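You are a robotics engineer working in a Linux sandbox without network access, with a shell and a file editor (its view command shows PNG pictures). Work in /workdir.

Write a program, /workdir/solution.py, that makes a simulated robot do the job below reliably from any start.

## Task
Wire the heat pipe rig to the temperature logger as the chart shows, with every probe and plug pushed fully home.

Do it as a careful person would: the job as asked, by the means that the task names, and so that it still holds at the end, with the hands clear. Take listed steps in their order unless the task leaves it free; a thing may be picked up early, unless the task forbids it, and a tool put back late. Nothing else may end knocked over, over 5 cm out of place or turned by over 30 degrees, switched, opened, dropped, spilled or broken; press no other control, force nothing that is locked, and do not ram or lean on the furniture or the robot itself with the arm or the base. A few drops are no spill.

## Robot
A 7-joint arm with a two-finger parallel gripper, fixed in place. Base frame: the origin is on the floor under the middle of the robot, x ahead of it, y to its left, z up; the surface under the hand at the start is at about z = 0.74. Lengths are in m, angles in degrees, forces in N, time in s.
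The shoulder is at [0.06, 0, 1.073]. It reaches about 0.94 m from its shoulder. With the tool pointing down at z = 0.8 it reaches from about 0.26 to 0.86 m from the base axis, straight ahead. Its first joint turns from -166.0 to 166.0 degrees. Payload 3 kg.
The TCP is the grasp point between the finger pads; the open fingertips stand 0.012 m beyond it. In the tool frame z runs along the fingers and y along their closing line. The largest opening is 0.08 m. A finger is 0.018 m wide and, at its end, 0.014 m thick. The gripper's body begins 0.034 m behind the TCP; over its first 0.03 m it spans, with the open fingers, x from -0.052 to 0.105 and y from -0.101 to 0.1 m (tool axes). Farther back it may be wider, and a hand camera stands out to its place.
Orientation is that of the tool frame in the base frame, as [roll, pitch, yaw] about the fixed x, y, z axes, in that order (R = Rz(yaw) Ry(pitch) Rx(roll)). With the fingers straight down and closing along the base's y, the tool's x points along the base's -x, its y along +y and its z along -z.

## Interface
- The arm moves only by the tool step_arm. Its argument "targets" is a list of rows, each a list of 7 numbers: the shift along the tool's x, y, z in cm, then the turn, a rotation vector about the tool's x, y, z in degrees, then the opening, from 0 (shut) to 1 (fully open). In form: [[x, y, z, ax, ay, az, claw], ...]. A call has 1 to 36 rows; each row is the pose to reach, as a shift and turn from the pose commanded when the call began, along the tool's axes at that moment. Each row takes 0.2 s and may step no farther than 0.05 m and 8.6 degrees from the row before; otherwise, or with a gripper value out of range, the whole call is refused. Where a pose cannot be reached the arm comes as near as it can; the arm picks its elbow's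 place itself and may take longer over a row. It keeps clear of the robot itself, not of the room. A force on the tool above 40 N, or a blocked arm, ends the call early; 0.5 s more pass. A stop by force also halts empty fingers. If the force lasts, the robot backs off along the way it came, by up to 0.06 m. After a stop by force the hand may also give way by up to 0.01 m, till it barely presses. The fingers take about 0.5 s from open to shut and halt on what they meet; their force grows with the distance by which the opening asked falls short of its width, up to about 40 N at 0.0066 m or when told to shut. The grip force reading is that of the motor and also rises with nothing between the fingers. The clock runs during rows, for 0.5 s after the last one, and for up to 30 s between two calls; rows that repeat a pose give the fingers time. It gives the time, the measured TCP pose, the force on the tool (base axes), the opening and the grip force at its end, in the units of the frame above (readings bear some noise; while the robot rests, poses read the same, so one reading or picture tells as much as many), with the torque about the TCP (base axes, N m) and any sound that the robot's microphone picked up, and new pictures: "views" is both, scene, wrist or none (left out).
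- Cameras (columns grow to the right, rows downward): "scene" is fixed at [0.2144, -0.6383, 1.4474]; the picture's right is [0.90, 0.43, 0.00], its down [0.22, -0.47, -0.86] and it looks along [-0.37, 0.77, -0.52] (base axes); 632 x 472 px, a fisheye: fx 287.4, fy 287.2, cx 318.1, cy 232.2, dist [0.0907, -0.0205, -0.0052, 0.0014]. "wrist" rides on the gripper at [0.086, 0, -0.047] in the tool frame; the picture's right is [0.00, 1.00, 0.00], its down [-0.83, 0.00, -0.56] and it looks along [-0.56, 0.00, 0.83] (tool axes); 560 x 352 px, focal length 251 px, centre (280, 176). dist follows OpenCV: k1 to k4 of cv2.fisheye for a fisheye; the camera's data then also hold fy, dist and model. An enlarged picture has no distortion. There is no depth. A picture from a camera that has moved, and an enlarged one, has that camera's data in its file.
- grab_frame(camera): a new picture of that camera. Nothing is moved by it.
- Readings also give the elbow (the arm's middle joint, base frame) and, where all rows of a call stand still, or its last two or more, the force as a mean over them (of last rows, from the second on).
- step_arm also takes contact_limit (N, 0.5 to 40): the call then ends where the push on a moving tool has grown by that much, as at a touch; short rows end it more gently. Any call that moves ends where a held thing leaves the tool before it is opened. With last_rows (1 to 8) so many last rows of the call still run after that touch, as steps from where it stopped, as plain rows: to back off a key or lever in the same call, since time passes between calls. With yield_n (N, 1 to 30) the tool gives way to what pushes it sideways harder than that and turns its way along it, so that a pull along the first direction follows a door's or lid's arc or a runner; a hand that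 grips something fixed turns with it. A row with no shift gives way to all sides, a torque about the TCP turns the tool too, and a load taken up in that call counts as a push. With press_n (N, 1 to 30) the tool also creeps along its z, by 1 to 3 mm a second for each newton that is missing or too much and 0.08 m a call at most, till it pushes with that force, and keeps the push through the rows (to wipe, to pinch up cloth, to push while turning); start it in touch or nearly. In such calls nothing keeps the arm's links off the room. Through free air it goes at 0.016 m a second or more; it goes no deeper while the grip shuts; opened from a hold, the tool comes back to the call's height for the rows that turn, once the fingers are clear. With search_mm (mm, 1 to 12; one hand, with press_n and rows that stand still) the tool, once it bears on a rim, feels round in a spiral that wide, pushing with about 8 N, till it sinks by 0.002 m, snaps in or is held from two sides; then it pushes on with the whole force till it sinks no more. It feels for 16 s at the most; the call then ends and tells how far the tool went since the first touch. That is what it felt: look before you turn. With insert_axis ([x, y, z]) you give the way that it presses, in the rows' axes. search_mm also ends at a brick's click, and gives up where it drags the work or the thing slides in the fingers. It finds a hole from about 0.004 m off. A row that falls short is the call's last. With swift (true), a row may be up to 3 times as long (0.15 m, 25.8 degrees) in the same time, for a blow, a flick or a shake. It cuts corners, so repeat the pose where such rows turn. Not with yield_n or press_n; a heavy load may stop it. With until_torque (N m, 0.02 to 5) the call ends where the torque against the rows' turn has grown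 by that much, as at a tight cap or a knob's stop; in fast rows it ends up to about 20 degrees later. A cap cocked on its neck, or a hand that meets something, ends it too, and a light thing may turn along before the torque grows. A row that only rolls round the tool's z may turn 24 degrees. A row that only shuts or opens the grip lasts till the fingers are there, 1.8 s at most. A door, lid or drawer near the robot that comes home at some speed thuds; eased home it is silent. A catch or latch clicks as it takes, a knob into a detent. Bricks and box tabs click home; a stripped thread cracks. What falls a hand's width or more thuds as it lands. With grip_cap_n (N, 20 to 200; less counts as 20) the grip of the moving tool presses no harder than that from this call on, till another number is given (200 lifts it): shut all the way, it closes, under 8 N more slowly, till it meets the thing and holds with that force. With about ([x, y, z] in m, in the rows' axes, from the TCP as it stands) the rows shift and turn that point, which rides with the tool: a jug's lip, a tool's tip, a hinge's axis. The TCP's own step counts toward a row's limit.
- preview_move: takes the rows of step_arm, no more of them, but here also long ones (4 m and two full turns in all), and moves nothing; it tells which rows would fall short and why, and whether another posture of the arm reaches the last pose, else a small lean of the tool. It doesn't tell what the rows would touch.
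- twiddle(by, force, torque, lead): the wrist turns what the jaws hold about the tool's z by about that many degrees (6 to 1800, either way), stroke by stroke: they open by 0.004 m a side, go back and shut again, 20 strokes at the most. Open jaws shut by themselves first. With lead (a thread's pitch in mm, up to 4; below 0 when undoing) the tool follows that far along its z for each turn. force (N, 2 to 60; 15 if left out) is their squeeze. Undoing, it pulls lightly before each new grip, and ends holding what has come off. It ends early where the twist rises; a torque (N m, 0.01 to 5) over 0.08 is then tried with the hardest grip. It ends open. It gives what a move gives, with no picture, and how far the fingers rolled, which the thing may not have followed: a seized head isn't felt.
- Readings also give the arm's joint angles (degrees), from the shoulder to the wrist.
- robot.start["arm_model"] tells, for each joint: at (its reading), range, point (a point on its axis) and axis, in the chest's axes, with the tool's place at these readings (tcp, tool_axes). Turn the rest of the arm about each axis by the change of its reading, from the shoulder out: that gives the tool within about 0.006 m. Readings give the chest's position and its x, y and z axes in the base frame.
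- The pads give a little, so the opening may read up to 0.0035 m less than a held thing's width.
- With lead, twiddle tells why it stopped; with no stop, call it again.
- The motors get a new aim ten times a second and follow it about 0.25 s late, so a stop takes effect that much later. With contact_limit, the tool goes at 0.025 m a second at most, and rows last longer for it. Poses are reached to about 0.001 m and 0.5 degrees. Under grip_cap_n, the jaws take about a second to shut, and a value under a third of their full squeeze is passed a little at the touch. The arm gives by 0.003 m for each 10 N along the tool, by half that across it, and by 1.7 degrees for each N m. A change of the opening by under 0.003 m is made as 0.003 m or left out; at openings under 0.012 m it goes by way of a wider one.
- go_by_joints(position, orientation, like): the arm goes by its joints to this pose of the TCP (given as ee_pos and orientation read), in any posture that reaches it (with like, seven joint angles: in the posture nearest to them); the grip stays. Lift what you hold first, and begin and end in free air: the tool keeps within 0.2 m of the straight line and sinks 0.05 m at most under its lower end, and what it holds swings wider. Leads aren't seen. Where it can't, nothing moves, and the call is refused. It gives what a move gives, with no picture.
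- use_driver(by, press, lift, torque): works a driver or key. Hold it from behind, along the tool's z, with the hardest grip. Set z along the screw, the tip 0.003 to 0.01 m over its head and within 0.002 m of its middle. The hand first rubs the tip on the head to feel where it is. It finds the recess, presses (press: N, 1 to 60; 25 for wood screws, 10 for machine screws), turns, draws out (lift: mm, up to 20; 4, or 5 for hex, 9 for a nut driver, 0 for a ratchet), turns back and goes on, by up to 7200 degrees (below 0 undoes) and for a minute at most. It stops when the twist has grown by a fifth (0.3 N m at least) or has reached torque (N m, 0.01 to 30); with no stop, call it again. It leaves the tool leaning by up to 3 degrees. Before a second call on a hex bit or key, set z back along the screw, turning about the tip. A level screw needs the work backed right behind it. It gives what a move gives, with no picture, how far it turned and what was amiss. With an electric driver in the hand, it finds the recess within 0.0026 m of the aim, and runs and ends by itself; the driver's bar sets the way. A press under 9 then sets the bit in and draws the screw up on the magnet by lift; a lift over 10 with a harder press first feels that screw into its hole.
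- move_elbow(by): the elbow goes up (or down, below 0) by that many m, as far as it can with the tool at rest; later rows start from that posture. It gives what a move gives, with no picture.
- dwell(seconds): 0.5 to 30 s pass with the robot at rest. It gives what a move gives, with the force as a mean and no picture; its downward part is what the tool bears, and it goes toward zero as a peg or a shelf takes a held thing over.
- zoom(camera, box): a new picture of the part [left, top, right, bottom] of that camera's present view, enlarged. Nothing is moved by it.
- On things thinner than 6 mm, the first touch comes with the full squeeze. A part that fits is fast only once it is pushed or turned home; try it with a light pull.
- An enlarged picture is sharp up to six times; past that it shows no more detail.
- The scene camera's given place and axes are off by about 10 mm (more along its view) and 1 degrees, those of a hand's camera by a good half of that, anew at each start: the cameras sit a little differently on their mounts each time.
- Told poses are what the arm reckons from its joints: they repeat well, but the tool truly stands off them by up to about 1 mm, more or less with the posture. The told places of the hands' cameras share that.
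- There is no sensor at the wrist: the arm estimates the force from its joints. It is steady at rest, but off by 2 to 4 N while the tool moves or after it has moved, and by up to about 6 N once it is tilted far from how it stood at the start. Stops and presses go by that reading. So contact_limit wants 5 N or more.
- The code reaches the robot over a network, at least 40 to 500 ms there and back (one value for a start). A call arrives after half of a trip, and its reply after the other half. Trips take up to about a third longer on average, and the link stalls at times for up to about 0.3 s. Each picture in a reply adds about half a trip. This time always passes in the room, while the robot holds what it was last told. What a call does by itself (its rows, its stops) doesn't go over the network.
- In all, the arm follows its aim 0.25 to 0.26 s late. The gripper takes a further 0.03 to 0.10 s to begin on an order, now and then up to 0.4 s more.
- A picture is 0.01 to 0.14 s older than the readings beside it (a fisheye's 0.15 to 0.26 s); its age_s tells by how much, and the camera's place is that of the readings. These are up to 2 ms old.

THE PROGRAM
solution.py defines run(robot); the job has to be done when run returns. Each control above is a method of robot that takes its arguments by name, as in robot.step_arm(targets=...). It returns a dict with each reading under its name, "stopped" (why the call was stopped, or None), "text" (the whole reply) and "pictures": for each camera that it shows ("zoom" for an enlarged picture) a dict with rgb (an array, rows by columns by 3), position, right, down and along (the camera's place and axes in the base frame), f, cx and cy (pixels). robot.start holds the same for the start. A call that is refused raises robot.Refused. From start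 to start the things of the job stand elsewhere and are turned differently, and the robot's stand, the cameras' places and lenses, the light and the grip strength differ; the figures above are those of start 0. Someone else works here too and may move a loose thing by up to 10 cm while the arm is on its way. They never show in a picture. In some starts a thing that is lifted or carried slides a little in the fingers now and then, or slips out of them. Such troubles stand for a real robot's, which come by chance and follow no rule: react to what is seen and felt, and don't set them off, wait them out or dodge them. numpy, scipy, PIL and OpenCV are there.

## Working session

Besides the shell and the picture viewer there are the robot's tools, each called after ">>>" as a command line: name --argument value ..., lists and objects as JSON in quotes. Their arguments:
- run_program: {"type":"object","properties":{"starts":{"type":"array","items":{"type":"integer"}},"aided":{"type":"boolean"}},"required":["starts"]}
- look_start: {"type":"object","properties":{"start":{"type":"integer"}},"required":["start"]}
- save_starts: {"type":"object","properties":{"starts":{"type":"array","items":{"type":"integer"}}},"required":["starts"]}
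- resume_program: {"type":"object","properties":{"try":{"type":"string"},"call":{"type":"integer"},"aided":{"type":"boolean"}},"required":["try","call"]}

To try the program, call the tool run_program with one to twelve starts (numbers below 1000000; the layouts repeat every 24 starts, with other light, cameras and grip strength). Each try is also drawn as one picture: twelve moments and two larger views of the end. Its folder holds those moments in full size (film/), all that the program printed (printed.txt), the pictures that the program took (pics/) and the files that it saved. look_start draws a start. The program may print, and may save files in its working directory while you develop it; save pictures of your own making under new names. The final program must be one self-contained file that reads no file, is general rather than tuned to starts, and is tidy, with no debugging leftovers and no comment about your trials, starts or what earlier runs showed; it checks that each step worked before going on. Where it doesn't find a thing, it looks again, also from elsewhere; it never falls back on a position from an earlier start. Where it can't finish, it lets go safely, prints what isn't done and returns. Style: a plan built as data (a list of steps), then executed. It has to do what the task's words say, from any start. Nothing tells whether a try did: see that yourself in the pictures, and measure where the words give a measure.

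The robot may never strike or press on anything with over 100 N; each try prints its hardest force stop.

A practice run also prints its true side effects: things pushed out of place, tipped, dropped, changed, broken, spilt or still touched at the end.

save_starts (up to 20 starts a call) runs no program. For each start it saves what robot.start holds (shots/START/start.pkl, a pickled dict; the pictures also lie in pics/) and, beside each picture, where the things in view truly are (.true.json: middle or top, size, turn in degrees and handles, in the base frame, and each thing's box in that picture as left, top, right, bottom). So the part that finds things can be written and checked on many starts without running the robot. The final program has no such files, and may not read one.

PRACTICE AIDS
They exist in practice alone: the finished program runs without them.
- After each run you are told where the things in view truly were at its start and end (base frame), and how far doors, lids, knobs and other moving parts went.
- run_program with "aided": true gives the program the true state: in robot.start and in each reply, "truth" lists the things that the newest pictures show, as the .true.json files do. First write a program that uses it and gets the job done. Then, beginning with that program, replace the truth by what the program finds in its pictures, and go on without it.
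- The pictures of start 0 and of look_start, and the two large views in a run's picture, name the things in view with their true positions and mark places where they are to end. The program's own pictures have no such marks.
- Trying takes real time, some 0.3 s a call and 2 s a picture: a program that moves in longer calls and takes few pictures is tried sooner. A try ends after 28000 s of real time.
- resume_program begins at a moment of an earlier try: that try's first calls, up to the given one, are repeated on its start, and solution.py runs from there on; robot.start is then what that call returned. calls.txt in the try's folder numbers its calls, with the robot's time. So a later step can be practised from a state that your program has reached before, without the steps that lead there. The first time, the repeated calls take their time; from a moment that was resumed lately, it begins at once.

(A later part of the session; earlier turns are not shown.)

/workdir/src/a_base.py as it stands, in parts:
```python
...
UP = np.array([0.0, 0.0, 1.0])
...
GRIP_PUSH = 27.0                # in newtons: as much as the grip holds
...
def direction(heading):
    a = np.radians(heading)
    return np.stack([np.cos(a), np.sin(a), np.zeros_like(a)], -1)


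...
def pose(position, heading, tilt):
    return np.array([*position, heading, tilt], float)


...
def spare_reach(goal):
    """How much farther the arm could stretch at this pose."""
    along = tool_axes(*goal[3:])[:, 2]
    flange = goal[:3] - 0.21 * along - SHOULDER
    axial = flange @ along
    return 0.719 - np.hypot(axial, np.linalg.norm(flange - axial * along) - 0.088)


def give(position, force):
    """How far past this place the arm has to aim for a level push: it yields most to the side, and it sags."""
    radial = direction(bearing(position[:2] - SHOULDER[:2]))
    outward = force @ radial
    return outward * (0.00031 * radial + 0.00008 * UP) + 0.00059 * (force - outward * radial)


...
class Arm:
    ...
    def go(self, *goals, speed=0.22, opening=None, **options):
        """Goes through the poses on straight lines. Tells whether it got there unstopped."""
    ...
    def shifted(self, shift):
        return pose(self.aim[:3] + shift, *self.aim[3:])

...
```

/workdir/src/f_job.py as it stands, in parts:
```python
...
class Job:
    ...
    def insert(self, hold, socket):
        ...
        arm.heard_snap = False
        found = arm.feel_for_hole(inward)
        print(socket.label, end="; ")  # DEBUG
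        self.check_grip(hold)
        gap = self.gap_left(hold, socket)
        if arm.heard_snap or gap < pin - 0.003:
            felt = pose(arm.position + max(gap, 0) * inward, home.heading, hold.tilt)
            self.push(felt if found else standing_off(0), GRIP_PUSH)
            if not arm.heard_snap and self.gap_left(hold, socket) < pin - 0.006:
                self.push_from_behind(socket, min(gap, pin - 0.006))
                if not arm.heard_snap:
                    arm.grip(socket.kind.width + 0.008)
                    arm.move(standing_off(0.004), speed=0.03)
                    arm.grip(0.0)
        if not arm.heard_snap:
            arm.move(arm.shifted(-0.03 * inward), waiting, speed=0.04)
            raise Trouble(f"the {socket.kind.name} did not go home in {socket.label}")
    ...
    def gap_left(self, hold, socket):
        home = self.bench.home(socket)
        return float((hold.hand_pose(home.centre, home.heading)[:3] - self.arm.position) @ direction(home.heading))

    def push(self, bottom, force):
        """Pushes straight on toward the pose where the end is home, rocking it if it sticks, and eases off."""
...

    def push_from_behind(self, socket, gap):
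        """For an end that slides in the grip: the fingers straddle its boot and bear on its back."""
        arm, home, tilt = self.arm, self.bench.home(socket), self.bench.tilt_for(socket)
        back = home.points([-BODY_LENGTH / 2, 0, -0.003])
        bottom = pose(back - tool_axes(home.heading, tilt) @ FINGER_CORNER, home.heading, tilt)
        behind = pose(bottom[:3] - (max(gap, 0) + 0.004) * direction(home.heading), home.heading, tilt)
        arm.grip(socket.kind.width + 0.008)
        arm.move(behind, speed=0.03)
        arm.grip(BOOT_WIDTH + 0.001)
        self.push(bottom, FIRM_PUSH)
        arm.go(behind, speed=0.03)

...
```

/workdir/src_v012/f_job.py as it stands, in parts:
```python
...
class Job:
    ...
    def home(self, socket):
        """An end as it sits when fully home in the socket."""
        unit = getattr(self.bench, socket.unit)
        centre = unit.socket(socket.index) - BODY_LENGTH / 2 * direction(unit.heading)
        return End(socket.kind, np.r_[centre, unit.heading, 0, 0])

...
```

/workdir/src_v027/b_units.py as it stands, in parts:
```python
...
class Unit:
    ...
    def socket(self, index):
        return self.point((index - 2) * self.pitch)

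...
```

```bash
cd /workdir && diff src/f_job.py src_v027/f_job.py | head -200; cat expbody.py mkpush.py mkexp.py; cat src/dev_rec.py; ls runs | tail -30
```

```text
40c40
<         logger = spot_logger(camera.view(camera.first_picture))
---
>         logger = spot_logger(camera.view(camera.lens))
76c76
<         units, views = self.bench.units, []
---
>         units, views = [self.bench.rig, self.bench.logger], []
190c190
<         tried.append(CABLE_HOLDS[0])
---
>         tried.append(holds_for(CABLE, 0)[0])
223c223
<         print(socket.label, end="; ")  # DEBUG
---
>         print(socket.label, "miss", np.round((standing_off(0)[:3] - arm.position) @ body_axes(home.state[3:]) * 1000, 1), hold.tilt, arm.heard_snap, end=" ")  # DEBUG
228c228
<             self.push(felt if found else standing_off(0), GRIP_PUSH)
---
>             self.push(felt if found else standing_off(0), PUSHES[:1])
234a235
>         print()  # DEBUG
245,256c246,252
<     def push(self, bottom, force):
<         """Pushes straight on toward the pose where the end is home, rocking it if it sticks, and eases off."""
<         arm, inward, left = self.arm, direction(bottom[3]), direction(bottom[3] + 90)
<         rocking = [0.002 * UP, 0.003 * left, -0.002 * UP, -0.003 * left, 0.002 * UP]
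<         for sways in ([], [], rocking, rocking):
<             snapped, depth = arm.heard_snap, (arm.position - bottom[:3]) @ inward
<             aim = bottom[:3] + depth * inward + give(bottom[:3], force * inward)
<             if depth > 0.004:       # the end slides in the fingers
<                 break
<             arm.go(*(pose(aim + sway, *bottom[3:]) for sway in [0, *([] if snapped else sways)]), speed=0.012)
<             if not snapped: print("->", round((bottom[:3] - arm.position) @ inward * 1000, 1), np.round(np.array(arm.reading["contact_force"]) @ body_axes([bottom[3], 0, 0])), arm.heard_snap, end=" ")  # DEBUG
<             if snapped:
---
>     def push(self, bottom, pushes):
>         """Pushes on beyond the pose where the end is home, harder and harder till it snaps in."""
>         arm, inward = self.arm, direction(bottom[3])
>         for beyond in pushes:
>             arm.go(pose(bottom[:3] + beyond * inward, *bottom[3:]), speed=0.008)
>             print("->", round((bottom[:3] - arm.position) @ inward * 1000, 1), round(arm.push_along(inward)), arm.heard_snap, end=" ")  # DEBUG
>             if arm.heard_snap:
269c265
<         self.push(bottom, FIRM_PUSH)
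---
>         self.push(bottom, PUSHES)
283,284c279
<             laid = (scene.free_place(end, hold, tilt, wish, anchors)
<                     or scene.free_place(end, hold, tilt, Wish(pull=-0.2), anchors))
---
>             laid = scene.free_place(end, hold, tilt, wish, anchors) or scene.free_place(end, hold, tilt, Wish(-0.2), anchors)
287c282
<             print("moved", end.kind.name[0], wish.away or "", end="; ")  # DEBUG
---
>             print("moved", end.kind.name, hold.turn, hold.skew, wish.pull, wish.away, np.round(bench.local(end.centre), 3), np.round(bench.local(laid.centre), 3))  # DEBUG
300d294
<         unseen = end.score == 0
302c296
<             if hold is None or unseen or len(tried) % 4 == 3:
---
>             if hold is None or not end.score or len(tried) % 4 == 3:
348c342
<         if count and margins.min() < 20: print("margins", np.round(margins), end="; ")  # DEBUG
---
>         if count and margins.min() < 40: print("   costs", np.round(costs).astype(int).tolist(), np.round(margins))  # DEBUG
373,375c367
<         if not left:
<             return
<         for _ in range(18):
---
>         for _ in range(18 * bool(left)):
380c372
<             if singles or any(end.score < LEAST_SCORE for end in scene.ends): print("singles", len(singles), [(end.kind.name[0], round(end.score, 2)) for end in scene.ends if end.score < LEAST_SCORE], end="; ")  # DEBUG
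---
>             if singles or any(end.score < LEAST_SCORE for end in scene.ends): print("seen", [(end.kind.name[0], round(end.score, 2)) for end in scene.ends])  # DEBUG
397c389,390
<         raise Trouble("none of the loose leads could be wired")
---
>         if left:
>             raise Trouble("none of the loose leads could be wired")
408c401
<         for unit in bench.units:
---
>         for unit in (bench.rig, bench.logger):
417c410
<                     if gaps[np.argmax(scores)] > 0.0015 or scores.max() < 0.45: print(f"{socket.label}:{gaps[np.argmax(scores)] * 1000:.1f}/{scores.max():.2f}", end=" ")  # DEBUG
---
>                     print(f"{socket.label}:{gaps[np.argmax(scores)] * 1000:.1f}/{scores.max():.2f}", end=" ")  # DEBUG
434c427
<                 self.push(hold.hand_pose(home.centre, home.heading), FIRM_PUSH)
---
>                 self.push(hold.hand_pose(home.centre, home.heading), PUSHES)
    A = body_axes([home.heading, 0, 0])
    job.push(pose(arm.position + gap * inward, home.heading, tilt), GRIP_PUSH); print()
    p = arm.position.copy(); out = []
    for f in range(3, 31, 3):
        arm.go(pose(p + give(p, -f * inward), home.heading, tilt), speed=0.01)
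        out.append((round(float((arm.position - p) @ inward * 1000), 1), round(float(np.array(arm.reading["contact_force"]) @ inward)), arm.reading.get("heard") or ""))
        if out[-1][0] < -4: break
    print(out)
    arm.heard_snap = False
    job.push(pose(p, home.heading, tilt), GRIP_PUSH)
"""an experiment that works for any start: calibrations are embedded and chosen by the hand's place"""
import pickle,os,sys
from dv import *
cases=[('031_start49',83),('031_start49',106),('031_start49',203),('031_start49',288),('031_start54',298),('030_start32',314),('027_start95',254),('027_start44',189),('031_start49',337),('031_start49',505),('031_start49',554)]
rows=[]
for run,k in cases:
    L,rig,logger,cam,P=calib('runs/'+run); rows.append((L[k][3]['t'],rig.middle.tolist(),float(rig.heading),logger.middle.tolist(),float(logger.heading),round(L[k-1][3]['orientation'][1]),(np.array(L[k-1][3]['ee_pos'])).tolist()))
open('exp.py','w').write(f'''

def run(robot):
    t, rm, rh, lm, lh, tilt, before = min({rows!r}, key=lambda row: abs(row[0] - robot.start["t"]))
    robot.start["pictures"] = {{"wrist": None}}
    job = Job(robot); arm = job.arm; arm.opening = 0.0
    bench = job.bench = Bench(replace(RIG, middle=np.array(rm), heading=rh), replace(LOGGER, middle=np.array(lm), heading=lh))
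    socket = min([HEATER, SUPPLY, *POINTS.values(), *CHANNELS.values()], key=lambda s: np.linalg.norm(bench.home(s).centre - arm.position))
    home = bench.home(socket); inward = direction(home.heading)
    bottom = np.array(before) + (socket.kind.pin + 0.006) * inward
    gap = (bottom - arm.position) @ inward
    print(socket.label, round(gap * 1000, 1))
'''+open('expbody.py').read())
os.system('./build.sh exp.py')
"""mkexp.py RUN 'seated labels' 'code' -> exp.py, builds"""
import sys,pickle,os,textwrap
rm,rh,lm,lh,mount,gains,_=pickle.load(open('runs/'+sys.argv[1]+'/fit.pkl','rb'))
open('exp.py','w').write(f'''

def run(robot):
    robot.start['pictures'] = robot.grab_frame(camera='wrist')['pictures']
    job = Job(robot); arm = job.arm; job.camera.knows_cast = True
    bench = job.bench = Bench(replace(RIG, middle=np.array({rm.tolist()}), heading={float(rh)}), replace(LOGGER, middle=np.array({lm.tolist()}), heading={float(lh)}))
    job.camera.mount = np.array({mount.tolist()}); job.camera.gains = np.array({gains.tolist()}, np.float32)
    job.chart = {{HEATER: SUPPLY}} | {{POINTS[a]: CHANNELS[b] for a, b in zip("ABCD", "2143")}}
    for s in [HEATER, SUPPLY, *POINTS.values(), *CHANNELS.values()]:
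        if s.label.replace(" ", "") in {sys.argv[2].split()!r}: bench.seated[s] = bench.home(s)
'''+textwrap.indent(sys.argv[3],'    ')+'\n')
os.system('./build.sh exp.py')


# ---- development recorder (not part of the final program)
import pickle as _pickle, sys as _sys, traceback as _tb
class _Rec:
    def __init__(s, robot):
        s._r = robot; s.start = robot.start; s.Refused = robot.Refused; s.log = [('start', [], {}, robot.start)]
    def __getattr__(s, name):
        f = getattr(s._r, name)
        def call(**kw):
            st = [x.name for x in _tb.extract_stack()[:-1] if 'solution' in x.filename]
            r = f(**kw); s.log.append((name, st, kw, r)); return r
        return call
NOTES = []
def note(tag, **kw):
    NOTES.append((len(_REC.log), tag, kw))
_run = run
def run(robot):
    global _REC
    _REC = _Rec(robot)
    try:
        _run(_REC)
    finally:
        _pickle.dump(_REC.log, open('rec.pkl', 'wb'))
026_start47
026_start60
027_start26
027_start27
027_start37
027_start44
027_start71
027_start95
028_start44
029_start95
030_start24
030_start28
030_start31
030_start32
030_start33
030_start35
031_start38
031_start40
031_start41
031_start49
031_start53
031_start54
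032_start49
033_start49
034_start54
035_start32
036_start49
037_start49
038_start49
039_start49
```

```bash
cd /workdir && cat src/e_grips.py
```

```text
# ---------------------------------------------------------------- choosing grips and places

HAND_HULL = np.vstack([grid([-0.052], span(0.03, 0.015), [-0.04]),
                       grid(span(0.03, 0.02) * 0.75, span(0.103, 0.0103), [-0.034, -0.064]),
                       grid([0.06, 0.105], span(0.06, 0.02), [-0.034, -0.064]),
                       grid([-0.009, 0.009], span(0.04, 0.01), [-0.012, 0.012])])
CAMERA_UNDERSIDE = np.vstack([grid([x], span(0.03, 0.01), [z])
                              for x, z in ((0.07, -0.034), (0.085, -0.042), (0.1, -0.05))])


@dataclass(frozen=True)
class Hold:
    """A way to hold an end. Only a straight hold leaves the pins free to go into a socket."""
    turn: float                 # of the end against the hand
    tilt: float
    back: float                 # of the TCP from the body's middle
    lift: float                 # of the TCP over the body's middle
    gap: float                  # under the fingers
    width: float
    play: float                 # between the open fingers and the body
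    cost: float
    skew: float = 0.0           # of the hand against the end, till the fingers turn it square

    @property
    def straight(self):
        return self.turn == 0

    @property
    def opening(self):
        return self.width + self.play + 0.0005 * abs(self.skew)

    def hand_pose(self, centre, heading):
        facing = heading - self.turn
        return pose(centre - self.back * direction(facing) + self.lift * UP, facing, self.tilt)

    def finger_prints(self, goal):
        """Points under the open fingers and under their way in."""
        aside = np.linspace(self.width / 2 + 0.002, self.opening / 2 + 0.014, 7)
        ahead = 0.012 * np.sin(np.radians(self.tilt)) + span(0.009, 0.003)
        model = grid(ahead, np.r_[-aside, aside], [-self.lift])
        return placed(goal[None, [0, 1, 3]], model)[0] + goal[2] * UP

    def camera_print(self, goal):
        """The points of the camera's underside that come down as low as an end's top."""
        points = goal[:3] + CAMERA_UNDERSIDE @ tool_axes(*goal[3:]).T
        return points[points[:, 2] < goal[2] - self.lift + BODY_HEIGHT / 2 + 0.002]


def lift_for(tilt, gap):
    """The lift of a hold that has the fingers' lowest corner so far over the table."""
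    return 0.012 * np.cos(np.radians(tilt)) + 0.009 * np.sin(np.radians(tilt)) + gap - BODY_HEIGHT / 2


CABLE_HOLDS = [Hold(turn, tilt, 0.0, lift_for(tilt, 0.005), 0.0, CABLE.width, 0.018, 0.0)
               for turn in (0, 180) for tilt in (RIG_TILT, 15)]


def holds_for(kind, straight_tilt):
    """The ways to hold such an end, the best first."""
    # Each choice with its cost.
    stances = ((0, straight_tilt), 0), ((0, LOGGER_TILT), 1), ((180, RIG_TILT), 3)
    backs = (0.0, 0), (0.005, 0.5)
    gaps = (0.0012, 0), (0.0052, 0.3)
    plays = (0.013, 0), (0.007, 0.5)
    across = []
    for choice in itertools.product(stances, backs, gaps, plays):
        ((turn, tilt), back, gap, play), costs = zip(*choice)
        across.append(Hold(turn, tilt, back + tilt / 4600, lift_for(tilt, gap), gap, kind.width, play, sum(costs)))
    lengthwise = [Hold(turn, tilt, kind.width / 2 + back, height, 0.005, BODY_LENGTH, 0.013, cost)
                  for turn in (90, -90)
                  for tilt, back, height, cost in ((23, 0.002, 0.0125, 3), (30, 0.004, 0.011, 3.5))]
    return across + lengthwise


def drags_in(tried):
    return sum(hold in CABLE_HOLDS for hold in tried)


def usual_tilt(kind):
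    return RIG_TILT if kind is PROBE else LOGGER_TILT


def cheapest(options):
    """Of (cost, choice) pairs, the choice that costs least; None if there is none."""
    return min(options, key=lambda option: option[0], default=(0, None))[1]


@dataclass(frozen=True)
class Wish:
    """What is asked of the place where an end is laid down."""
    pull: float = -0.06         # at least so far ahead, which draws its lead along
    away: float = 0.0           # at least so far from where it lay


@dataclass
class Bench:
    """The two units, and the ends that sit in their sockets."""
    rig: Unit
    logger: Unit
    seated: dict = field(default_factory=dict)

    @property
    def units(self):
        return [self.rig, self.logger]

    @property
    def table(self):
        return self.logger.middle[2] - SOCKET_HEIGHT

    @property
    def heading(self):
        return self.logger.heading

    def point(self, along, out, height=0.0):
        """From midway between the units, on the table: to the right, out in front, and up."""
        return self.logger.point(self.logger.local(self.rig.middle)[0] / 2 + along, out, height - SOCKET_HEIGHT)

    def local(self, points):
        along, out = self.logger.local(points)
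        along = along - self.logger.local(self.rig.middle)[0] / 2
        return along, np.where(along > 0, out, self.rig.local(points)[1])

    def home(self, socket):
        """An end as it sits when fully home in the socket."""
        unit = getattr(self, socket.unit)
        centre = unit.socket(socket.index) - BODY_LENGTH / 2 * direction(unit.heading)
        return lying(socket.kind, centre, unit.heading)

    def tilt_for(self, socket):
        """The least lean of the hand that lets the arm push an end home there."""
        home = self.home(socket)
        deepest = home.centre + give(home.centre, FIRM_PUSH * direction(home.heading))
        for tilt in np.arange(RIG_TILT if socket.unit == "rig" else LOGGER_TILT, MOST_TILT, 2):
            if spare_reach(holds_for(socket.kind, tilt)[0].hand_pose(deepest, home.heading)) > 0.002:
                return tilt
        return MOST_TILT

    def beside_units(self, points, margin):
        return np.all([np.abs(unit.local(points)[0]) > unit.extent[0] + margin for unit in self.units], 0)

    def on_table(self, points):
        along, out = self.local(points)
        return (np.abs(along) < 0.65) & (out > 0.005 - 0.1 * self.beside_units(points, 0.02)) & (out < TABLE_DEPTH)

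    def exposure(self, point):
        """How likely the cables of wired leads will come to lie there."""
        along, out = self.local(point)
        return ramp(abs(along + 0.04), 0.27, 0.2) * ramp(out, 0.25, 0.19)

    def room(self, goal):
        """How far the hand stays off the units' faces and the seated ends at this pose."""
        hull = goal[:3] + HAND_HULL @ tool_axes(*goal[3:]).T
        along, out = self.local(hull)
        for end in self.seated.values():
            beside = np.abs(along - self.local(end.centre)[0]) < end.kind.width / 2 + 0.008
            out = out - (BODY_LENGTH + BOOT_LENGTH) * (beside & (hull[:, 2] < end.centre[2] + 0.012))
        return np.min(out + 0.035 * self.beside_units(hull, 0.035))

    def admits(self, goal, margin=0.003):
        return spare_reach(goal) > 0.008 and wrist_allows(goal) and self.room(goal) > margin


class Scene:
    """The loose ends in a view, and what lies around them."""

    def __init__(self, bench, sight, least_score):
        self.bench, self.view, self.sight, self.ends = bench, sight.view, sight, []
        for end in sight.matches(bench.table + BODY_HEIGHT / 2, self.may_lie_at):
            known = sum(other.kind is end.kind for other in [*self.ends, *bench.seated])
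            if end.score > least_score and known < NUMBER_OF[end.kind] and not any(map(end.overlaps, self.ends)):
                self.ends.append(end)

    def may_lie_at(self, points):
        allowed = self.bench.on_table(points)
        for unit in self.bench.units:
            allowed &= ~unit.hides(points, self.view.position)
        for end in self.bench.seated.values():
            for part in (end.centre, end.boot):
                seeming = self.view.on_level(self.view.project(part), self.bench.table + BODY_HEIGHT / 2)
                allowed &= np.linalg.norm(points - seeming, axis=-1) > 0.014
        return allowed

    def of_kind(self, kind):
        return [end for end in self.ends if end.kind is kind]

    def cables_around(self, end):
        """A picture of the cables, less this end and the start of its own cable."""
        cables = 1 - self.sight.colours["steel"]
        body = CORNERS * [BODY_LENGTH / 2 + 0.001, end.kind.width / 2 + 0.001, BODY_HEIGHT / 2]
        stub = CORNERS * [0.015, 0.005, 0.003] - [BODY_LENGTH / 2 + BOOT_LENGTH + 0.012, 0, 0]
        for part in (body, stub):
            corners = np.round(self.view.project(end.points(part))).astype(np.int32)
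            cv2.fillConvexPoly(cables, cv2.convexHull(corners), 0)
        return cables

    def cover(self, cables, points):
        points = np.array(points)
        points[..., 2] = self.bench.table + 0.004
        return float(sample(cables, self.view.project(points), outside=0.1).mean())

    def neighbour_at(self, end, points, margin):
        """An end other than this one whose body, pins or boot lie under any of the points; or None."""
        for other in self.ends:
            if np.any(np.linalg.norm(other.centre - points, axis=1) < 0.045) and not other.overlaps(end):
                body = other.covers(points, 0.003 + margin, margin)
                pins_and_boot = other.covers(points, 0.011 + margin, margin - 0.004)
                if np.any(body | pins_and_boot):
                    return other
        return None

    def in_the_way(self, end, hold, margin=0.001):
        goal = hold.hand_pose(end.centre, end.heading + hold.skew)
        return self.neighbour_at(end, np.vstack([hold.finger_prints(goal), hold.camera_print(goal)]), margin)

    def is_free(self, end):
        hold = self.best_hold(end, usual_tilt(end.kind))
        return hold is not None and self.in_the_way(end, hold) is None

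    def best_hold(self, end, tilt, tried=()):
        """The hold that meets least on its way down, preferring those not tried yet; or None."""
        cables, options = self.cables_around(end), []
        for plain, skew in itertools.product(holds_for(end.kind, tilt), span(30, 5)):
            hold = replace(plain, skew=skew)
            goal = hold.hand_pose(end.centre, end.heading + skew)
            if self.bench.admits(goal):
                cover = self.cover(cables, hold.finger_prints(goal))
                cost = hold.cost + (skew / 9) ** 2 + 8 * bool(self.in_the_way(end, hold))
                cost += 6 * cover + 2 * (hold.gap < 0.004 and cover > 0.01)
                cost += sum(2.0 * (old.turn == hold.turn) + 1.0 * (replace(old, skew=0) == plain)
                            for old in tried if old not in CABLE_HOLDS)
                options.append((cost, hold))
        return cheapest(options)

    def free_place(self, end, hold, tilt, wish, anchors):
        """The end as it would lie on a bare spot where a straight hold has room; or None."""
        bench, cables, options = self.bench, self.cables_around(end), []
        along, _ = bench.local(end.centre)
        side = np.sign(wrap(end.heading - bench.heading)) or 1
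        for shift, out, turn in grid(span(0.15, 0.015), np.arange(0.16, TABLE_DEPTH - 0.07, 0.008), [90, 70]):
            laid = lying(end.kind, bench.point(along + shift, out, BODY_HEIGHT / 2), bench.heading + side * turn)
            way = laid.centre - end.centre
            gain = way @ direction(end.heading)
            if gain >= wish.pull and np.linalg.norm(way) >= wish.away and abs(along + shift) < 0.5:
                if all(np.linalg.norm(laid.boot - anchor.boot) < LEASH for anchor in anchors):
                    cost = 15 * (np.linalg.norm(way) + max(-gain, 0)) + 1.5 * bench.exposure(laid.centre)
                    options.append((cost, laid))
        best, straight = (np.inf, None), holds_for(end.kind, tilt)[0]
        for cost, laid in sorted(options, key=lambda option: option[0]):
            if cost > best[0]:
                break
            goal, regrip = (h.hand_pose(laid.centre, laid.heading) for h in (hold, straight))
            prints = np.vstack([straight.finger_prints(regrip), hold.finger_prints(goal)])
            cost += 25 * self.cover(cables, laid.bed) + 6 * self.cover(cables, prints)
            taken = np.vstack([laid.bed, prints, straight.camera_print(regrip), hold.camera_print(goal)])
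            cost += 10 * bool(self.neighbour_at(end, taken, 0.006))
            cost += 6 * bool(self.neighbour_at(end, trailing_cable(laid, end), 0.008))
            if cost < best[0] and bench.admits(goal) and bench.admits(regrip) and spare_reach(regrip) > 0.025:
                best = (cost, laid)
        return best[1]

    def cable_grip(self, end, tried):
        """(piece, hold, length of cable to the end) for the handiest piece of the end's cable; or None."""
        cables, options = self.cables_around(end), []
        pieces = cable_pieces(self.sight, end, self.bench.table + 0.003, CABLE_LENGTH - 0.06)
        misses = drags_in(tried) % 3
        for k, plain, skew in itertools.product(range(5, len(pieces)), CABLE_HOLDS, span(40, 20)):
            piece, hold = pieces[k], replace(plain, skew=skew)
            goal = hold.hand_pose(piece.centre, piece.heading + skew)
            if self.bench.admits(goal) and not self.in_the_way(piece, hold, 0.003):
                beside = plain.finger_prints(plain.hand_pose(piece.centre, piece.heading))
                cost = abs(k - 7 - 6 * misses) / 10 + abs(skew) / 30 + 40 * self.cover(cables, beside)
                options.append((cost, (piece, hold, 0.005 * k + 0.03)))
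        return cheapest(options)

    def drag_goal(self, end, grip, length):
        """Where to take the hand from its grip on the cable, so that the end trails to a bare spot; or None."""
        bench, cables, options = self.bench, self.cables_around(end), []
        for heading, way in grid(np.arange(0, 360, 15), [0.06, 0.09, 0.12, 0.16]):
            goal = pose(grip[:3] + way * direction(heading), *grip[3:])
            along, out = bench.local(goal[:3])
            moved = np.linalg.norm((end.centre - goal[:3])[:2]) - length
            if 0.12 < out < TABLE_DEPTH - 0.05 and bench.admits(goal):
                toward = bearing(end.centre - goal[:3])
                trailed = lying(end.kind, end.centre - max(moved, 0) * direction(toward), toward)
                cost = 10 * way + 4 * abs(along) + 150 * max(0.05 - moved, 0) + 25 * self.cover(cables, trailed.bed)
                cost += 40 * max(0.14 - bench.local(trailed.centre)[1], 0)
                cost += 4 * bool(self.neighbour_at(end, np.vstack([trailed.bed, goal[:3]]), 0.012))
                options.append((cost, goal))
        return cheapest(options)

    def far_end(self, end):
        """A stand-in for the unseen other end of this one's lead, where the cable is lost from sight."""
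        last = cable_pieces(self.sight, end, self.bench.table + 0.003, CABLE_LENGTH - 0.03)[-1:] or [end]
        ahead = last[0].heading + 180
        return lying(end.kind, last[0].centre + (BODY_LENGTH / 2 + BOOT_LENGTH) * direction(ahead), ahead)


def trailing_cable(laid, end):
    """Points where the cable will fall when the end is laid there: straight back, or toward where it ran."""
    behind = np.arange(0.03, 0.2, 0.01)[:, None]
    former = end.centre - 0.25 * direction(end.heading)
    headings = laid.heading, bearing(laid.centre - former)
    return np.vstack([laid.centre - behind * direction(heading) for heading in headings])
```

```bash
cd /workdir && cat src/b_units.py | head -120; for d in 032_start49 033_start49 034_start54 035_start32 036_start49 037_start49 038_start49 039_start49; do echo == $d; head -c 900 runs/$d/printed.txt; done
```

```text
# ---------------------------------------------------------------- the rig and the logger

@dataclass(frozen=True)
class Unit:
    """The rig or the logger: a box with a row of five sockets in its upright front face."""
    name: str
    pitch: float
    holes: tuple                # their places along the face
    extent: tuple               # half width, depth, height
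    middle: np.ndarray = None   # of the middle socket's mouth
    heading: float = 0.0        # the way a plug goes in

    def point(self, along, out=0.0, up=0.0):
        """From the middle socket: to the right along the face, out in front of it, and up."""
        along, out, up = (np.asarray(v, float)[..., None] for v in (along, out, up))
        return self.middle + along * direction(self.heading - 90) - out * direction(self.heading) + up * UP

    def local(self, points):
        offset = points - self.middle
        return offset @ direction(self.heading - 90), -offset @ direction(self.heading)

    def socket(self, index):
        return self.point((index - 2) * self.pitch)

    def hole_points(self):
        return self.point(self.holes)

    def hides(self, points, eye):
        """Which points lie behind the unit, as seen from the eye."""
        half_width, depth, height = self.extent
        rays = points[..., None, :] + (eye - points)[..., None, :] * np.linspace(0, 0.4, 60)[:, None]
        along, out = self.local(rays)
        low = rays[..., 2] < self.middle[2] - SOCKET_HEIGHT + height + 0.003
        return np.any((np.abs(along) < half_width + 0.003) & (out < 0) & (out > -depth) & low, -1)


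LOGGER = Unit("logger", LOGGER_PITCH, (-2 * LOGGER_PITCH,) + tuple(
    i * LOGGER_PITCH + side * PIN_SPACING / 2 for i in range(-1, 3) for side in (-1, 1)), (0.13, 0.11, 0.1))
RIG = Unit("rig", RIG_PITCH, tuple(i * RIG_PITCH for i in range(-2, 3)), (0.14, 0.07, 0.072))


def best_fit(score, start, stages):
    """Coarse-to-fine grid search; each stage lists the offsets to try for each parameter."""
    best, value = np.asarray(start, float), -np.inf
    for stage in stages:
        tried = best + grid(*stage)
        values = score(tried)
        best, value = tried[np.argmax(values)], float(values.max())
    return best, value


def placed(poses, model):
    """The model's (ahead, left, z) points set down at each (x, y, heading)."""
    ahead, left = direction(poses[:, 2])[:, None], direction(poses[:, 2] + 90)[:, None]
    origin = np.c_[poses[:, :2], np.zeros(len(poses))][:, None]
    return origin + model[:, :1] * ahead + model[:, 1:2] * left + model[:, 2:] * UP


def spot_logger(view):
    """The logger, known by one red and four yellow labels in a row on a dark face; or None."""
    height = NOMINAL_TABLE + LABEL_HEIGHT
    red, yellow = redness(view.rgb), yellowness(view.rgb)
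    r, _, b = np.moveaxis(view.rgb, -1, 0)
    navy = ramp((b - r) / (b + 8), 0.05, 0.25).astype(np.float32)
    patch = grid([0.0], span(0.016, 0.004), height + span(0.004, 0.004))
    labels = [patch - [0, i * LOGGER_PITCH, 0] for i in range(5)]
    gaps = grid([0.0], -(np.arange(4) + 0.5) * LOGGER_PITCH, height + span(0.004, 0.004))
    below = grid([0.0], -0.1 + span(0.11, 0.01), height - np.array([0.014, 0.03, 0.04]))

    def score(poses):
        def mean(image, model):
            return sample(image, view.project(placed(poses, model))).mean(1)
        parts = [mean(red, labels[0])] + [mean(yellow, label) for label in labels[1:]] + [mean(navy, below)]
        facing = np.sum((poses[:, :2] - view.position[:2]) * direction(poses[:, 2])[:, :2], 1) > 0.02
        return (np.prod(parts, 0) ** (1 / 6) - 0.5 * mean(yellow, gaps)) * facing

    fits = [best_fit(score, [*seed[:2], 0], [([0], [0], np.arange(0, 360, 1.5)),
                                             (span(0.009, 0.003), span(0.009, 0.003), span(3, 0.75))])
            for seed in view.on_level(blobs(blur(red, 1.0) > 0.2, 3)[:30], height)]
    (x, y, heading), value = max(fits, key=lambda fit: fit[1], default=((0, 0, 0), 0))
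    if value < 0.25:
        return None
    supply = np.array([x, y, NOMINAL_TABLE + SOCKET_HEIGHT])
    return replace(LOGGER, middle=supply + 2 * LOGGER_PITCH * direction(heading - 90), heading=wrap(heading))


def spot_rig(view, logger):
    """The rig, known by a rust-red block and four pale ones, each with a dark hole; or None."""
    height = logger.middle[2]
    light = np.log(grey(view.rgb) + 10)
    red = redness(view.rgb)
    around = np.array([[0, 0.008, 0], [0, -0.008, 0], [0, 0, 0.008], [0, 0, -0.008],
                       [0, 0.014, -0.01], [0, -0.014, -0.01]])
    holes = np.array([[0, -i * RIG_PITCH, height] for i in range(5)])

    def score(poses):
        def values(image, model):
            return sample(image, view.project(placed(poses, model)))
        rims = values(light, (holes[1:, None] + around).reshape(-1, 3)).reshape(len(poses), 4, -1)
        darker = np.clip(rims.min(2) - values(light, holes[1:]), -0.1, 0.6)
        return darker.mean(1) * values(red, holes[0] + around).mean(1)

    seeds = view.on_level(blobs(blur(red, 1.5) > 0.5, 40)[:8], height)
    fits = [best_fit(score, [*seed[:2], logger.heading],
                     [(span(0.05, 0.002), span(0.05, 0.002), span(12, 1.0)),
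                      (span(0.002, 0.0005), span(0.002, 0.0005), span(1, 0.25))])
            for seed in seeds if abs(logger.local(seed)[1]) < 0.15]
    (x, y, heading), value = max(fits, key=lambda fit: fit[1], default=((0, 0, 0), 0))
    if value < 0.15:
        return None
    return replace(RIG, middle=np.array([x, y, height]) + 2 * RIG_PITCH * direction(heading - 90), heading=heading)


def find_holes(view, unit, slack):
    """{hole's index: pixel} for the unit's open holes; the unit may stand off by the slack."""
    step, near = 0.00025, 12
    along, up = span(unit.extent[0] + 3 * slack, step), span(2 * slack + 0.008, step)
    face = unit.point(along[None], 0, up[:, None])
== 032_start49
CH 2 6.3
-> 6.3 [-26.   1.   1.] False -> 6.1 [-26.   0.   0.] False -> 5.8 [-25.   0.  -2.] False -> 5.5 [-25.   1.  -2.] False False
== 033_start49
B 2.7
-> 2.6 [-26.  -2.   5.] False -> 2.6 [-26.  -2.   4.] False -> 2.3 [-24.  -2.   0.] False -> 2.2 [-23.  -2.   0.] False False
== 034_start54
D 6.7
-> 5.7 [-24.   2.   4.] False -> 4.6 [-23.   2.   4.] False -> 2.8 [-20.   1.  -1.] False -> 1.1 [-20.   2.  -1.] False False
== 035_start32
CH 4 1.3
-> -1.9 [-20.   1.  -2.] True True
== 036_start49
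CH 2 6.3
start [-6.3  0.2 -0.9] [-2. -2. -1.] [-0.13 -0.13  0.07] 21.2 (array([-4.,  2., -0.]), -45.0, 93, [0.771, 0.79]) False
0 0 [-6.3  0.1 -1.4] [-27.   1.   1.] [-0.17  0.23  0.06] 22.4 (array([-4.,  2., -1.]), -45.0, 94, [0.77, 0.79]) False
0 3 [-6.   0.4 -1.4] [-25.  -1.   2.] [0.07 0.24 0.23] 25.4 (array([-4.,  2., -1.]), -45.0, 95, [0.77, 0.79]) False
0 6 [-5.7  0.4 -1.5] [-25.   1.   5.] [-0.17  0.26 -0.08] 28.4 (array([-4.,  2., -1.]), -45.0, 95, [0.77, 0.79]) False
0 -3 [-1.5  0.5  1.9] [-17.  -2.   1.] [-0.02 -0.43 -0.04] 20.4 (array([-1.,  2.,  2.]), -45.0, 87, [0.774, 0.792]) False
0 -6 [2.1 0.4 1.5] [-21.  -2.   0.] [ 0.03 -0.23 -0.18] 16.9 (array([2., 2., 2.]), -45.0, 88, [0.774, 0.792]) True
== 037_start49
B 2.7
start [-2.7  0.6  0.5] [-1. -1.  0.] [-0.08 -0.16  0.14] 3.9 (array([2., 2., 1.]), -45.0, 89, [0.774, 0.791]) False
0 0 [-2.6  0.7  0.3] [-26.  -2.   5.] [-0.11 -0.22  0.15] 4.0 (array([2., 2., 1.]), -45.0, 89, [0.774, 0.79]) False
0 3 [-2.2  0.9 -0.1] [-23.  -1.   6.] [-0.03  0.15  0.08] 6.9 (array([2., 2., 1.]), -45.0, 90, [0.774, 0.79]) False
0 6 [-1.8  0.9 -0.5] [-23.  -1.   7.] [-0.09  0.11  0.09] 9.9 (array([2., 2., 1.]), -45.0, 90, [0.774, 0.79]) False
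0 -3 [-0.3  0.8 -0.3] [-19.  -2.  -1.] [-0.08 -0.13 -0.02] 1.4 (array([2., 2., 1.]), -45.0, 90, [0.774, 0.79]) False
0 -6 [ 0.4  0.8 -0.1] [-21.  -1.  -1.] [-0.18 -0.18  0.16] -1.5 (array([2., 2., 1.]), -45.0, 90, [0.774, 0.79]) False
2 0 [ 1.4  0.6 -0.5] [-20.   1.   2.] [-0.11  0.21 -0.2 ] 3.5 (array([2., 1., 1.]), -44.0, 90, [0.774, 0.79]) False
-2 0 [ 1.2  1.4 -0.4] [-24.  -2.   3.] [-0.09  0.15  0.36] 3.8 (array([2., 2., == 038_start49
A 5.4
-> 2.7 [-16.  -2.   1.] True 
[(-0.0, -1, ''), (-0.1, 4, ''), (-0.1, 11, ''), (-0.1, 14, ''), (-0.2, 17, ''), (-0.8, 17, ''), (-1.6, 17, ''), (-2.4, 17, ''), (-3.8, 17, ''), (-8.2, 6, '')]
-> 5.7 [-10.  -1.   6.] False -> 4.9 [-15.  -2.   7.] False -> 4.0 [-13.  -1.   3.] False -> 3.7 [-16.  -1.   2.] False == 039_start49
B 2.7
-> 2.6 [-26.  -2.   4.] False -> 2.5 [-26.  -2.   4.] False -> 2.3 [-24.  -2.   0.] False -> 2.2 [-23.  -2.  -0.] False 
[(0.0, 0, ''), (-0.1, 3, ''), (-0.1, 12, ''), (-0.2, 13, ''), (-0.8, 16, ''), (-0.8, 17, ''), (-2.5, 16, ''), (-3.6, 16, ''), (-3.7, 18, ''), (-8.1, 8, '')]
-> 5.3 [-11.  -2.   2.] False -> 4.2 [-17.  -2.   4.] False -> 2.5 [-13.  -2.  -1.] False -> 1.0 [-14.  -1.  -0.] False 
```

```bash
cd /workdir && cp -r src src_v039 && python3 - <<'EOF'
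from ed import sub
s=open('src/f_job.py').read()
a=s.index('    def push(self, bottom, force):'); b=s.index('    def push_from_behind')
new='''    def push(self, bottom, force):
        """Pushes straight on toward the pose where the end is home, rocking it while it sticks, and eases off."""
        arm, inward = self.arm, direction(bottom[3])
        for nod in (0, 0, -3, 3, -6, 5, 0):
            snapped, depth = arm.heard_snap, (arm.position - bottom[:3]) @ inward
            if depth > 0.004:       # the end slides in the fingers
                break
            nod = 0 if snapped else nod
            about_mouth = -0.02 * np.radians(nod) * UP
            goal = pose(bottom[:3] + depth * inward + give(bottom[:3], force * inward) + about_mouth,
                        bottom[3], bottom[4] + nod)
            if nod == 0 or spare_reach(goal) > 0:
                arm.go(goal, speed=0.012)
            if not snapped: print("->", round((bottom[:3] - arm.position) @ inward * 1000, 1), round(float(np.array(arm.reading["contact_force"]) @ -inward)), "S" * arm.heard_snap, end=" ")  # DEBUG
            if snapped:
                break
        arm.go(pose(arm.position, *bottom[3:]))

    def is_caught(self):
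        """Whether the socket holds the gripped end against a move to the side."""
        arm = self.arm
        arm.go(arm.shifted(0.01 * direction(arm.aim[3] + 90)), contact_limit=7, speed=0.01)
        print("caught", bool(arm.reading["stopped"]), end=" ")  # DEBUG
        return bool(arm.reading["stopped"])

'''
s=s[:a]+new+s[b:]
s=s.replace("if not arm.heard_snap and self.gap_left(hold, socket) < pin - 0.006:","if not arm.heard_snap and self.gap_left(hold, socket) < pin - 0.006 and self.is_caught():")
open('src/f_job.py','w').write(s)
open('expbody.py','w').write('''    job.push(pose(arm.position + gap * inward, home.heading, tilt), GRIP_PUSH); print()
    if not arm.heard_snap and (bottom - arm.position) @ inward < socket.kind.pin - 0.006 and job.is_caught():
        job.push_from_behind(socket, min(gap, socket.kind.pin - 0.006))
    print(arm.heard_snap)
''')
EOF
python3 mkpush.py; python3 il.py 031_start49 2>&1 | head -70 | cut -c1-200
```

```text
1788 solution.py
== A grip 33.7
82  t 127.1 [-20.4   0.7  10.4] rpy -0.1 5.2 0.1 F [ 1. -0. -0.] w 0.0152  
83 feel_for_hole t 132.4 [-5.8  0.5 11.6] rpy 0.0 3.3 -0.1 F [-0. -1.  0.] w 0.0151  10: it sank and bears again, or is held from 
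84 push t 134.8 [-1.5  0.8 10.5] rpy -0.1 3.8 -0.2 F [-27.  -0.   7.] w 0.0151 snap 
85 push t 136.0 [-1.5  0.8 10.2] rpy 0.1 4.4 -0.2 F [-2. -3.  1.] w 0.0151  
== CH 2 grip 34.0
105  t 169.5 [-25.1   0.9   7.7] rpy 0.1 22.9 -0.2 F [-0. -1. -1.] w 0.0233  
106 feel_for_hole t 174.2 [-11.4   1.4   6.9] rpy 0.0 21.2 -0.3 F [-2. -2. -1.] w 0.0233  10: it sank and bears again, or is held from 
107 push t 176.8 [-11.1   1.2   6.5] rpy -0.1 21.9 -0.1 F [-3.  1.  2.] w 0.0233  10: the force on the tool passed its limit at
108 push t 177.9 [-11.2   0.9   6.1] rpy 0.0 22.5 -0.1 F [-3.  1.  0.] w 0.0233  
109 push_from_behind>grip t 179.2 [-11.4   0.9   5.9] rpy -0.1 23.2 -0.1 F [-0. -1. -0.] w 0.0322  
110 push_from_behind t 181.1 [-38.2  -0.4   4.2] rpy -0.1 23.3 -0.1 F [-0. -1. -1.] w 0.0322  
111 push_from_behind>grip t 182.6 [-38.2  -0.3   4.1] rpy -0.1 23.3 -0.1 F [-0. -1. -1.] w 0.0086  
112 push_from_behind>push t 185.9 [-33.5  -1.3   1.8] rpy -0.6 22.2 0.0 F [-36.   8.   4.] w 0.0099  
113 push_from_behind>push t 187.1 [-34.4  -1.7   1.3] rpy -0.8 22.0 0.2 F [-6.  3.  2.] w 0.0091  3: the force on the tool passed its limit at 
114 push_from_behind>push t 188.2 [-34.5  -1.4   1.2] rpy -0.1 22.7 -0.1 F [-4.  1.  0.] w 0.0088  
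115 push_from_behind t 189.3 [-36.7   0.2   4.1] rpy 0.0 22.8 -0.2 F [-0. -0. -1.] w 0.0086  
116 grip t 190.8 [-36.8   0.2   4.2] rpy 0.4 23.2 0.0 F [-0. -0. -1.] w 0.0316  
117  t 192.7 [-7.7  0.1  7.2] rpy 0.3 23.2 0.0 F [-1. -1. -1.] w 0.0316  
118 grip t 194.3 [-7.9  0.6  7.3] rpy 0.3 23.2 0.0 F [-2.  0. -1.] w 0.0234  
119  t 197.4 [-73.8   0.3  42.6] rpy 0.1 22.9 -0.3 F [ 1. -2. -2.] w 0.0234  
== CH 2 grip 33.9
180  t 301.6 [-25.    0.9   7.4] rpy -0.2 23.0 -0.2 F [ 1. -1. -0.] w 0.0233  
181 feel_for_hole t 308.0 [-8.8  1.   7.6] rpy 0.1 22.7 0.3 F [-1. -1. -0.] w 0.0233  10: it sank and bears again, or is held from 
182 push t 310.5 [-4.6  0.8  7.1] rpy -0.1 22.4 0.2 F [-22.   7.   3.] w 0.0233 snap 
183 push t 311.5 [-4.6  0.8  7. ] rpy 0.1 22.6 0.3 F [-0. -1. -1.] w 0.0233  
== B grip 34.0
202  t 343.6 [-26.    0.2   5.6] rpy 0.1 4.9 -0.2 F [ 1. -1.  0.] w 0.0153  
203 feel_for_hole t 347.3 [-13.6   0.6   5.1] rpy 0.1 3.8 0.4 F [-0. -0. -0.] w 0.0153  10: it sank and bears again, or is held from 
204 push t 350.2 [-7.   0.9  3.8] rpy -0.2 4.2 -0.2 F [-28.   1.   7.] w 0.0153  
205 push t 351.3 [-7.1  1.   3.8] rpy -0.1 4.8 -0.2 F [ 1. -1.  0.] w 0.0153  
206 push_from_behind>grip t 352.8 [-7.1  1.   3.8] rpy -0.1 4.8 -0.2 F [ 0. -1.  0.] w 0.0243  
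207 push_from_behind t 354.7 [-35.8   0.2   8.3] rpy -0.1 4.8 -0.2 F [ 2. -2.  1.] w 0.0243  
208 push_from_behind>grip t 356.0 [-35.8   0.2   8.2] rpy -0.1 4.8 -0.2 F [ 2. -2.  1.] w 0.0086  
209 push_from_behind>push t 359.5 [-26.4   0.1   7.5] rpy -0.2 4.0 0.0 F [-30.   2.  11.] w 0.0087  
210 push_from_behind>push t 360.9 [-26.4  -0.2   6.7] rpy -0.2 3.4 0.1 F [-5. -0.  4.] w 0.0088  4: the force on the tool passed its limit at 
211 push_from_behind>push t 362.0 [-26.6  -0.1   6.4] rpy 0.0 5.1 0.0 F [-5. -1.  3.] w 0.0087  
212 push_from_behind t 363.4 [-35.5   0.2   8.9] rpy 0.1 5.3 0.0 F [ 1. -1.  0.] w 0.0086  
213 grip t 364.9 [-35.6   0.4   8.3] rpy 0.1 5.2 0.0 F [ 1. -1.  0.] w 0.0237  
214  t 366.8 [-9.3  0.5  6.6] rpy 0.1 5.2 0.0 F [-1. -1. -0.] w 0.0237  
215 grip t 368.3 [-9.4  0.6  6.6] rpy 0.1 5.2 0.0 F [-1.  0. -0.] w 0.0153  
216  t 371.4 [-75.1  -0.1  43.3] rpy 0.1 5.3 0.0 F [-0. -1. -0.] w 0.0153  
== HEATER grip 34.2
237  t 407.9 [-15.2   0.3   6.1] rpy 0.1 5.1 0.1 F [-0. -1.  0.] w 0.0153  
238 feel_for_hole t 412.6 [0.1 1.  5.8] rpy 0.1 4.2 -0.6 F [-0. -2. -1.] w 0.0153 snap 10: it sank and bears again, or is held from 
239 push t 414.4 [0.2 1.  5.6] rpy 0.1 4.4 -0.2 F [-26.  -3.   7.] w 0.0153  
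240 push t 415.6 [0.2 1.  5.5] rpy 0.1 4.8 0.0 F [-0. -2. -1.] w 0.0153  
== SUPPLY grip 33.9
266  t 465.6 [-20.7  -0.2  11.4] rpy 0.2 23.0 -0.1 F [ 0. -1. -1.] w 0.0151  
267 feel_for_hole t 475.8 [-1.5  1.1 13.6] rpy -1.0 19.3 -1.0 F [-1. -1. -1.] w 0.0151 snap 10: it sank and bears again, or is held from 
268 push t 477.9 [-1.4  1.2 12.3] rpy -0.2 22.5 -0.4 F [-21.   3.   2.] w 0.0151  
269 push t 479.2 [-1.5  1.4 12. ] rpy 0.2 23.0 -0.3 F [-1. -2. -1.] w 0.0151  
== B grip 33.6
287  t 507.1 [-20.4   0.1   9.6] rpy 0.0 5.2 0.1 F [-0. -1. -1.] w 0.0152  
288 feel_for_hole t 517.3 [-1.7  0.5  8.4] rpy -0.3 2.0 0.4 F [-1.  0. -1.] w 0.0151  10: it sank and bears again, or is held from 
289 push t 519.4 [-1.8  0.8  7.7] rpy -0.2 3.8 0.0 F [-29.   2.   7.] w 0.0151  
290 push t 520.7 [-2.   0.8  7.8] rpy 0.1 5.0 0.0 F [-0.  0. -0.] w 0.0152  
291 push_from_behind>grip t 522.0 [-2.   0.8  7.8] rpy 0.1 5.0 0.0 F [ 0. -1. -1.] w 0.0241  
292 push_from_behind t 523.9 [-29.3  -0.3   7.7] rpy 0.1 5.0 0.1 F [ 1. -1.  0.] w 0.0241  
293 push_from_behind>grip t 525.4 [-29.3  -0.2   7.7] rpy 0.1 5.0 0.1 F [ 1. -1.  1.] w 0.0083  
294 push_from_behind>push t 527.9 [-26.4   0.2   7.3] rpy 0.0 4.0 0.1 F [-26.   1.   7.] w 0.0085  
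295 push_from_behind>push t 529.3 [-26.4   0.    6.7] rpy -0.1 3.4 0.1 F [-5. -0.  4.] w 0.0085  4: the force on the tool passed its limit at 
296 push_from_behind>push t 530.6 [-26.6   0.2   6.4] rpy 0.1 4.9 0.1 F [-5. -1.  3.] w 0.0085  
297 push_from_behind t 531.6 [-28.7   0.2   8. ] rpy 0.1 5.1 0.1 F [ 0. -2.  1.] w 0.0083  
298 grip t 533.1 [-28.8   0.2   8. ] rpy 0.1 5.1 0.1 F [ 0. -2.  1.] w 0.0243  
299  t 535.0 [-4.5 -0.3  9.7] rpy 0.1 5.1 0.1 F [-1. -2.  0.] w 0.0243  
300 grip t 536.5 [-4.2  0.5  9.8] rpy 0.1 5.0 0.1 F [-3. -1.  1.] w 0.0152  
301  t 539.6 [-69.9   0.7  43.2] rpy 0.1 5.1 0.1 F [ 1. -1. -1.] w 0.0151  
== B grip 33.8
336  t 594.4 [-21.1   0.4   5. ] rpy -0.1 4.8 0.2 F [ 0. -0.  1.] w 0.0161  
```

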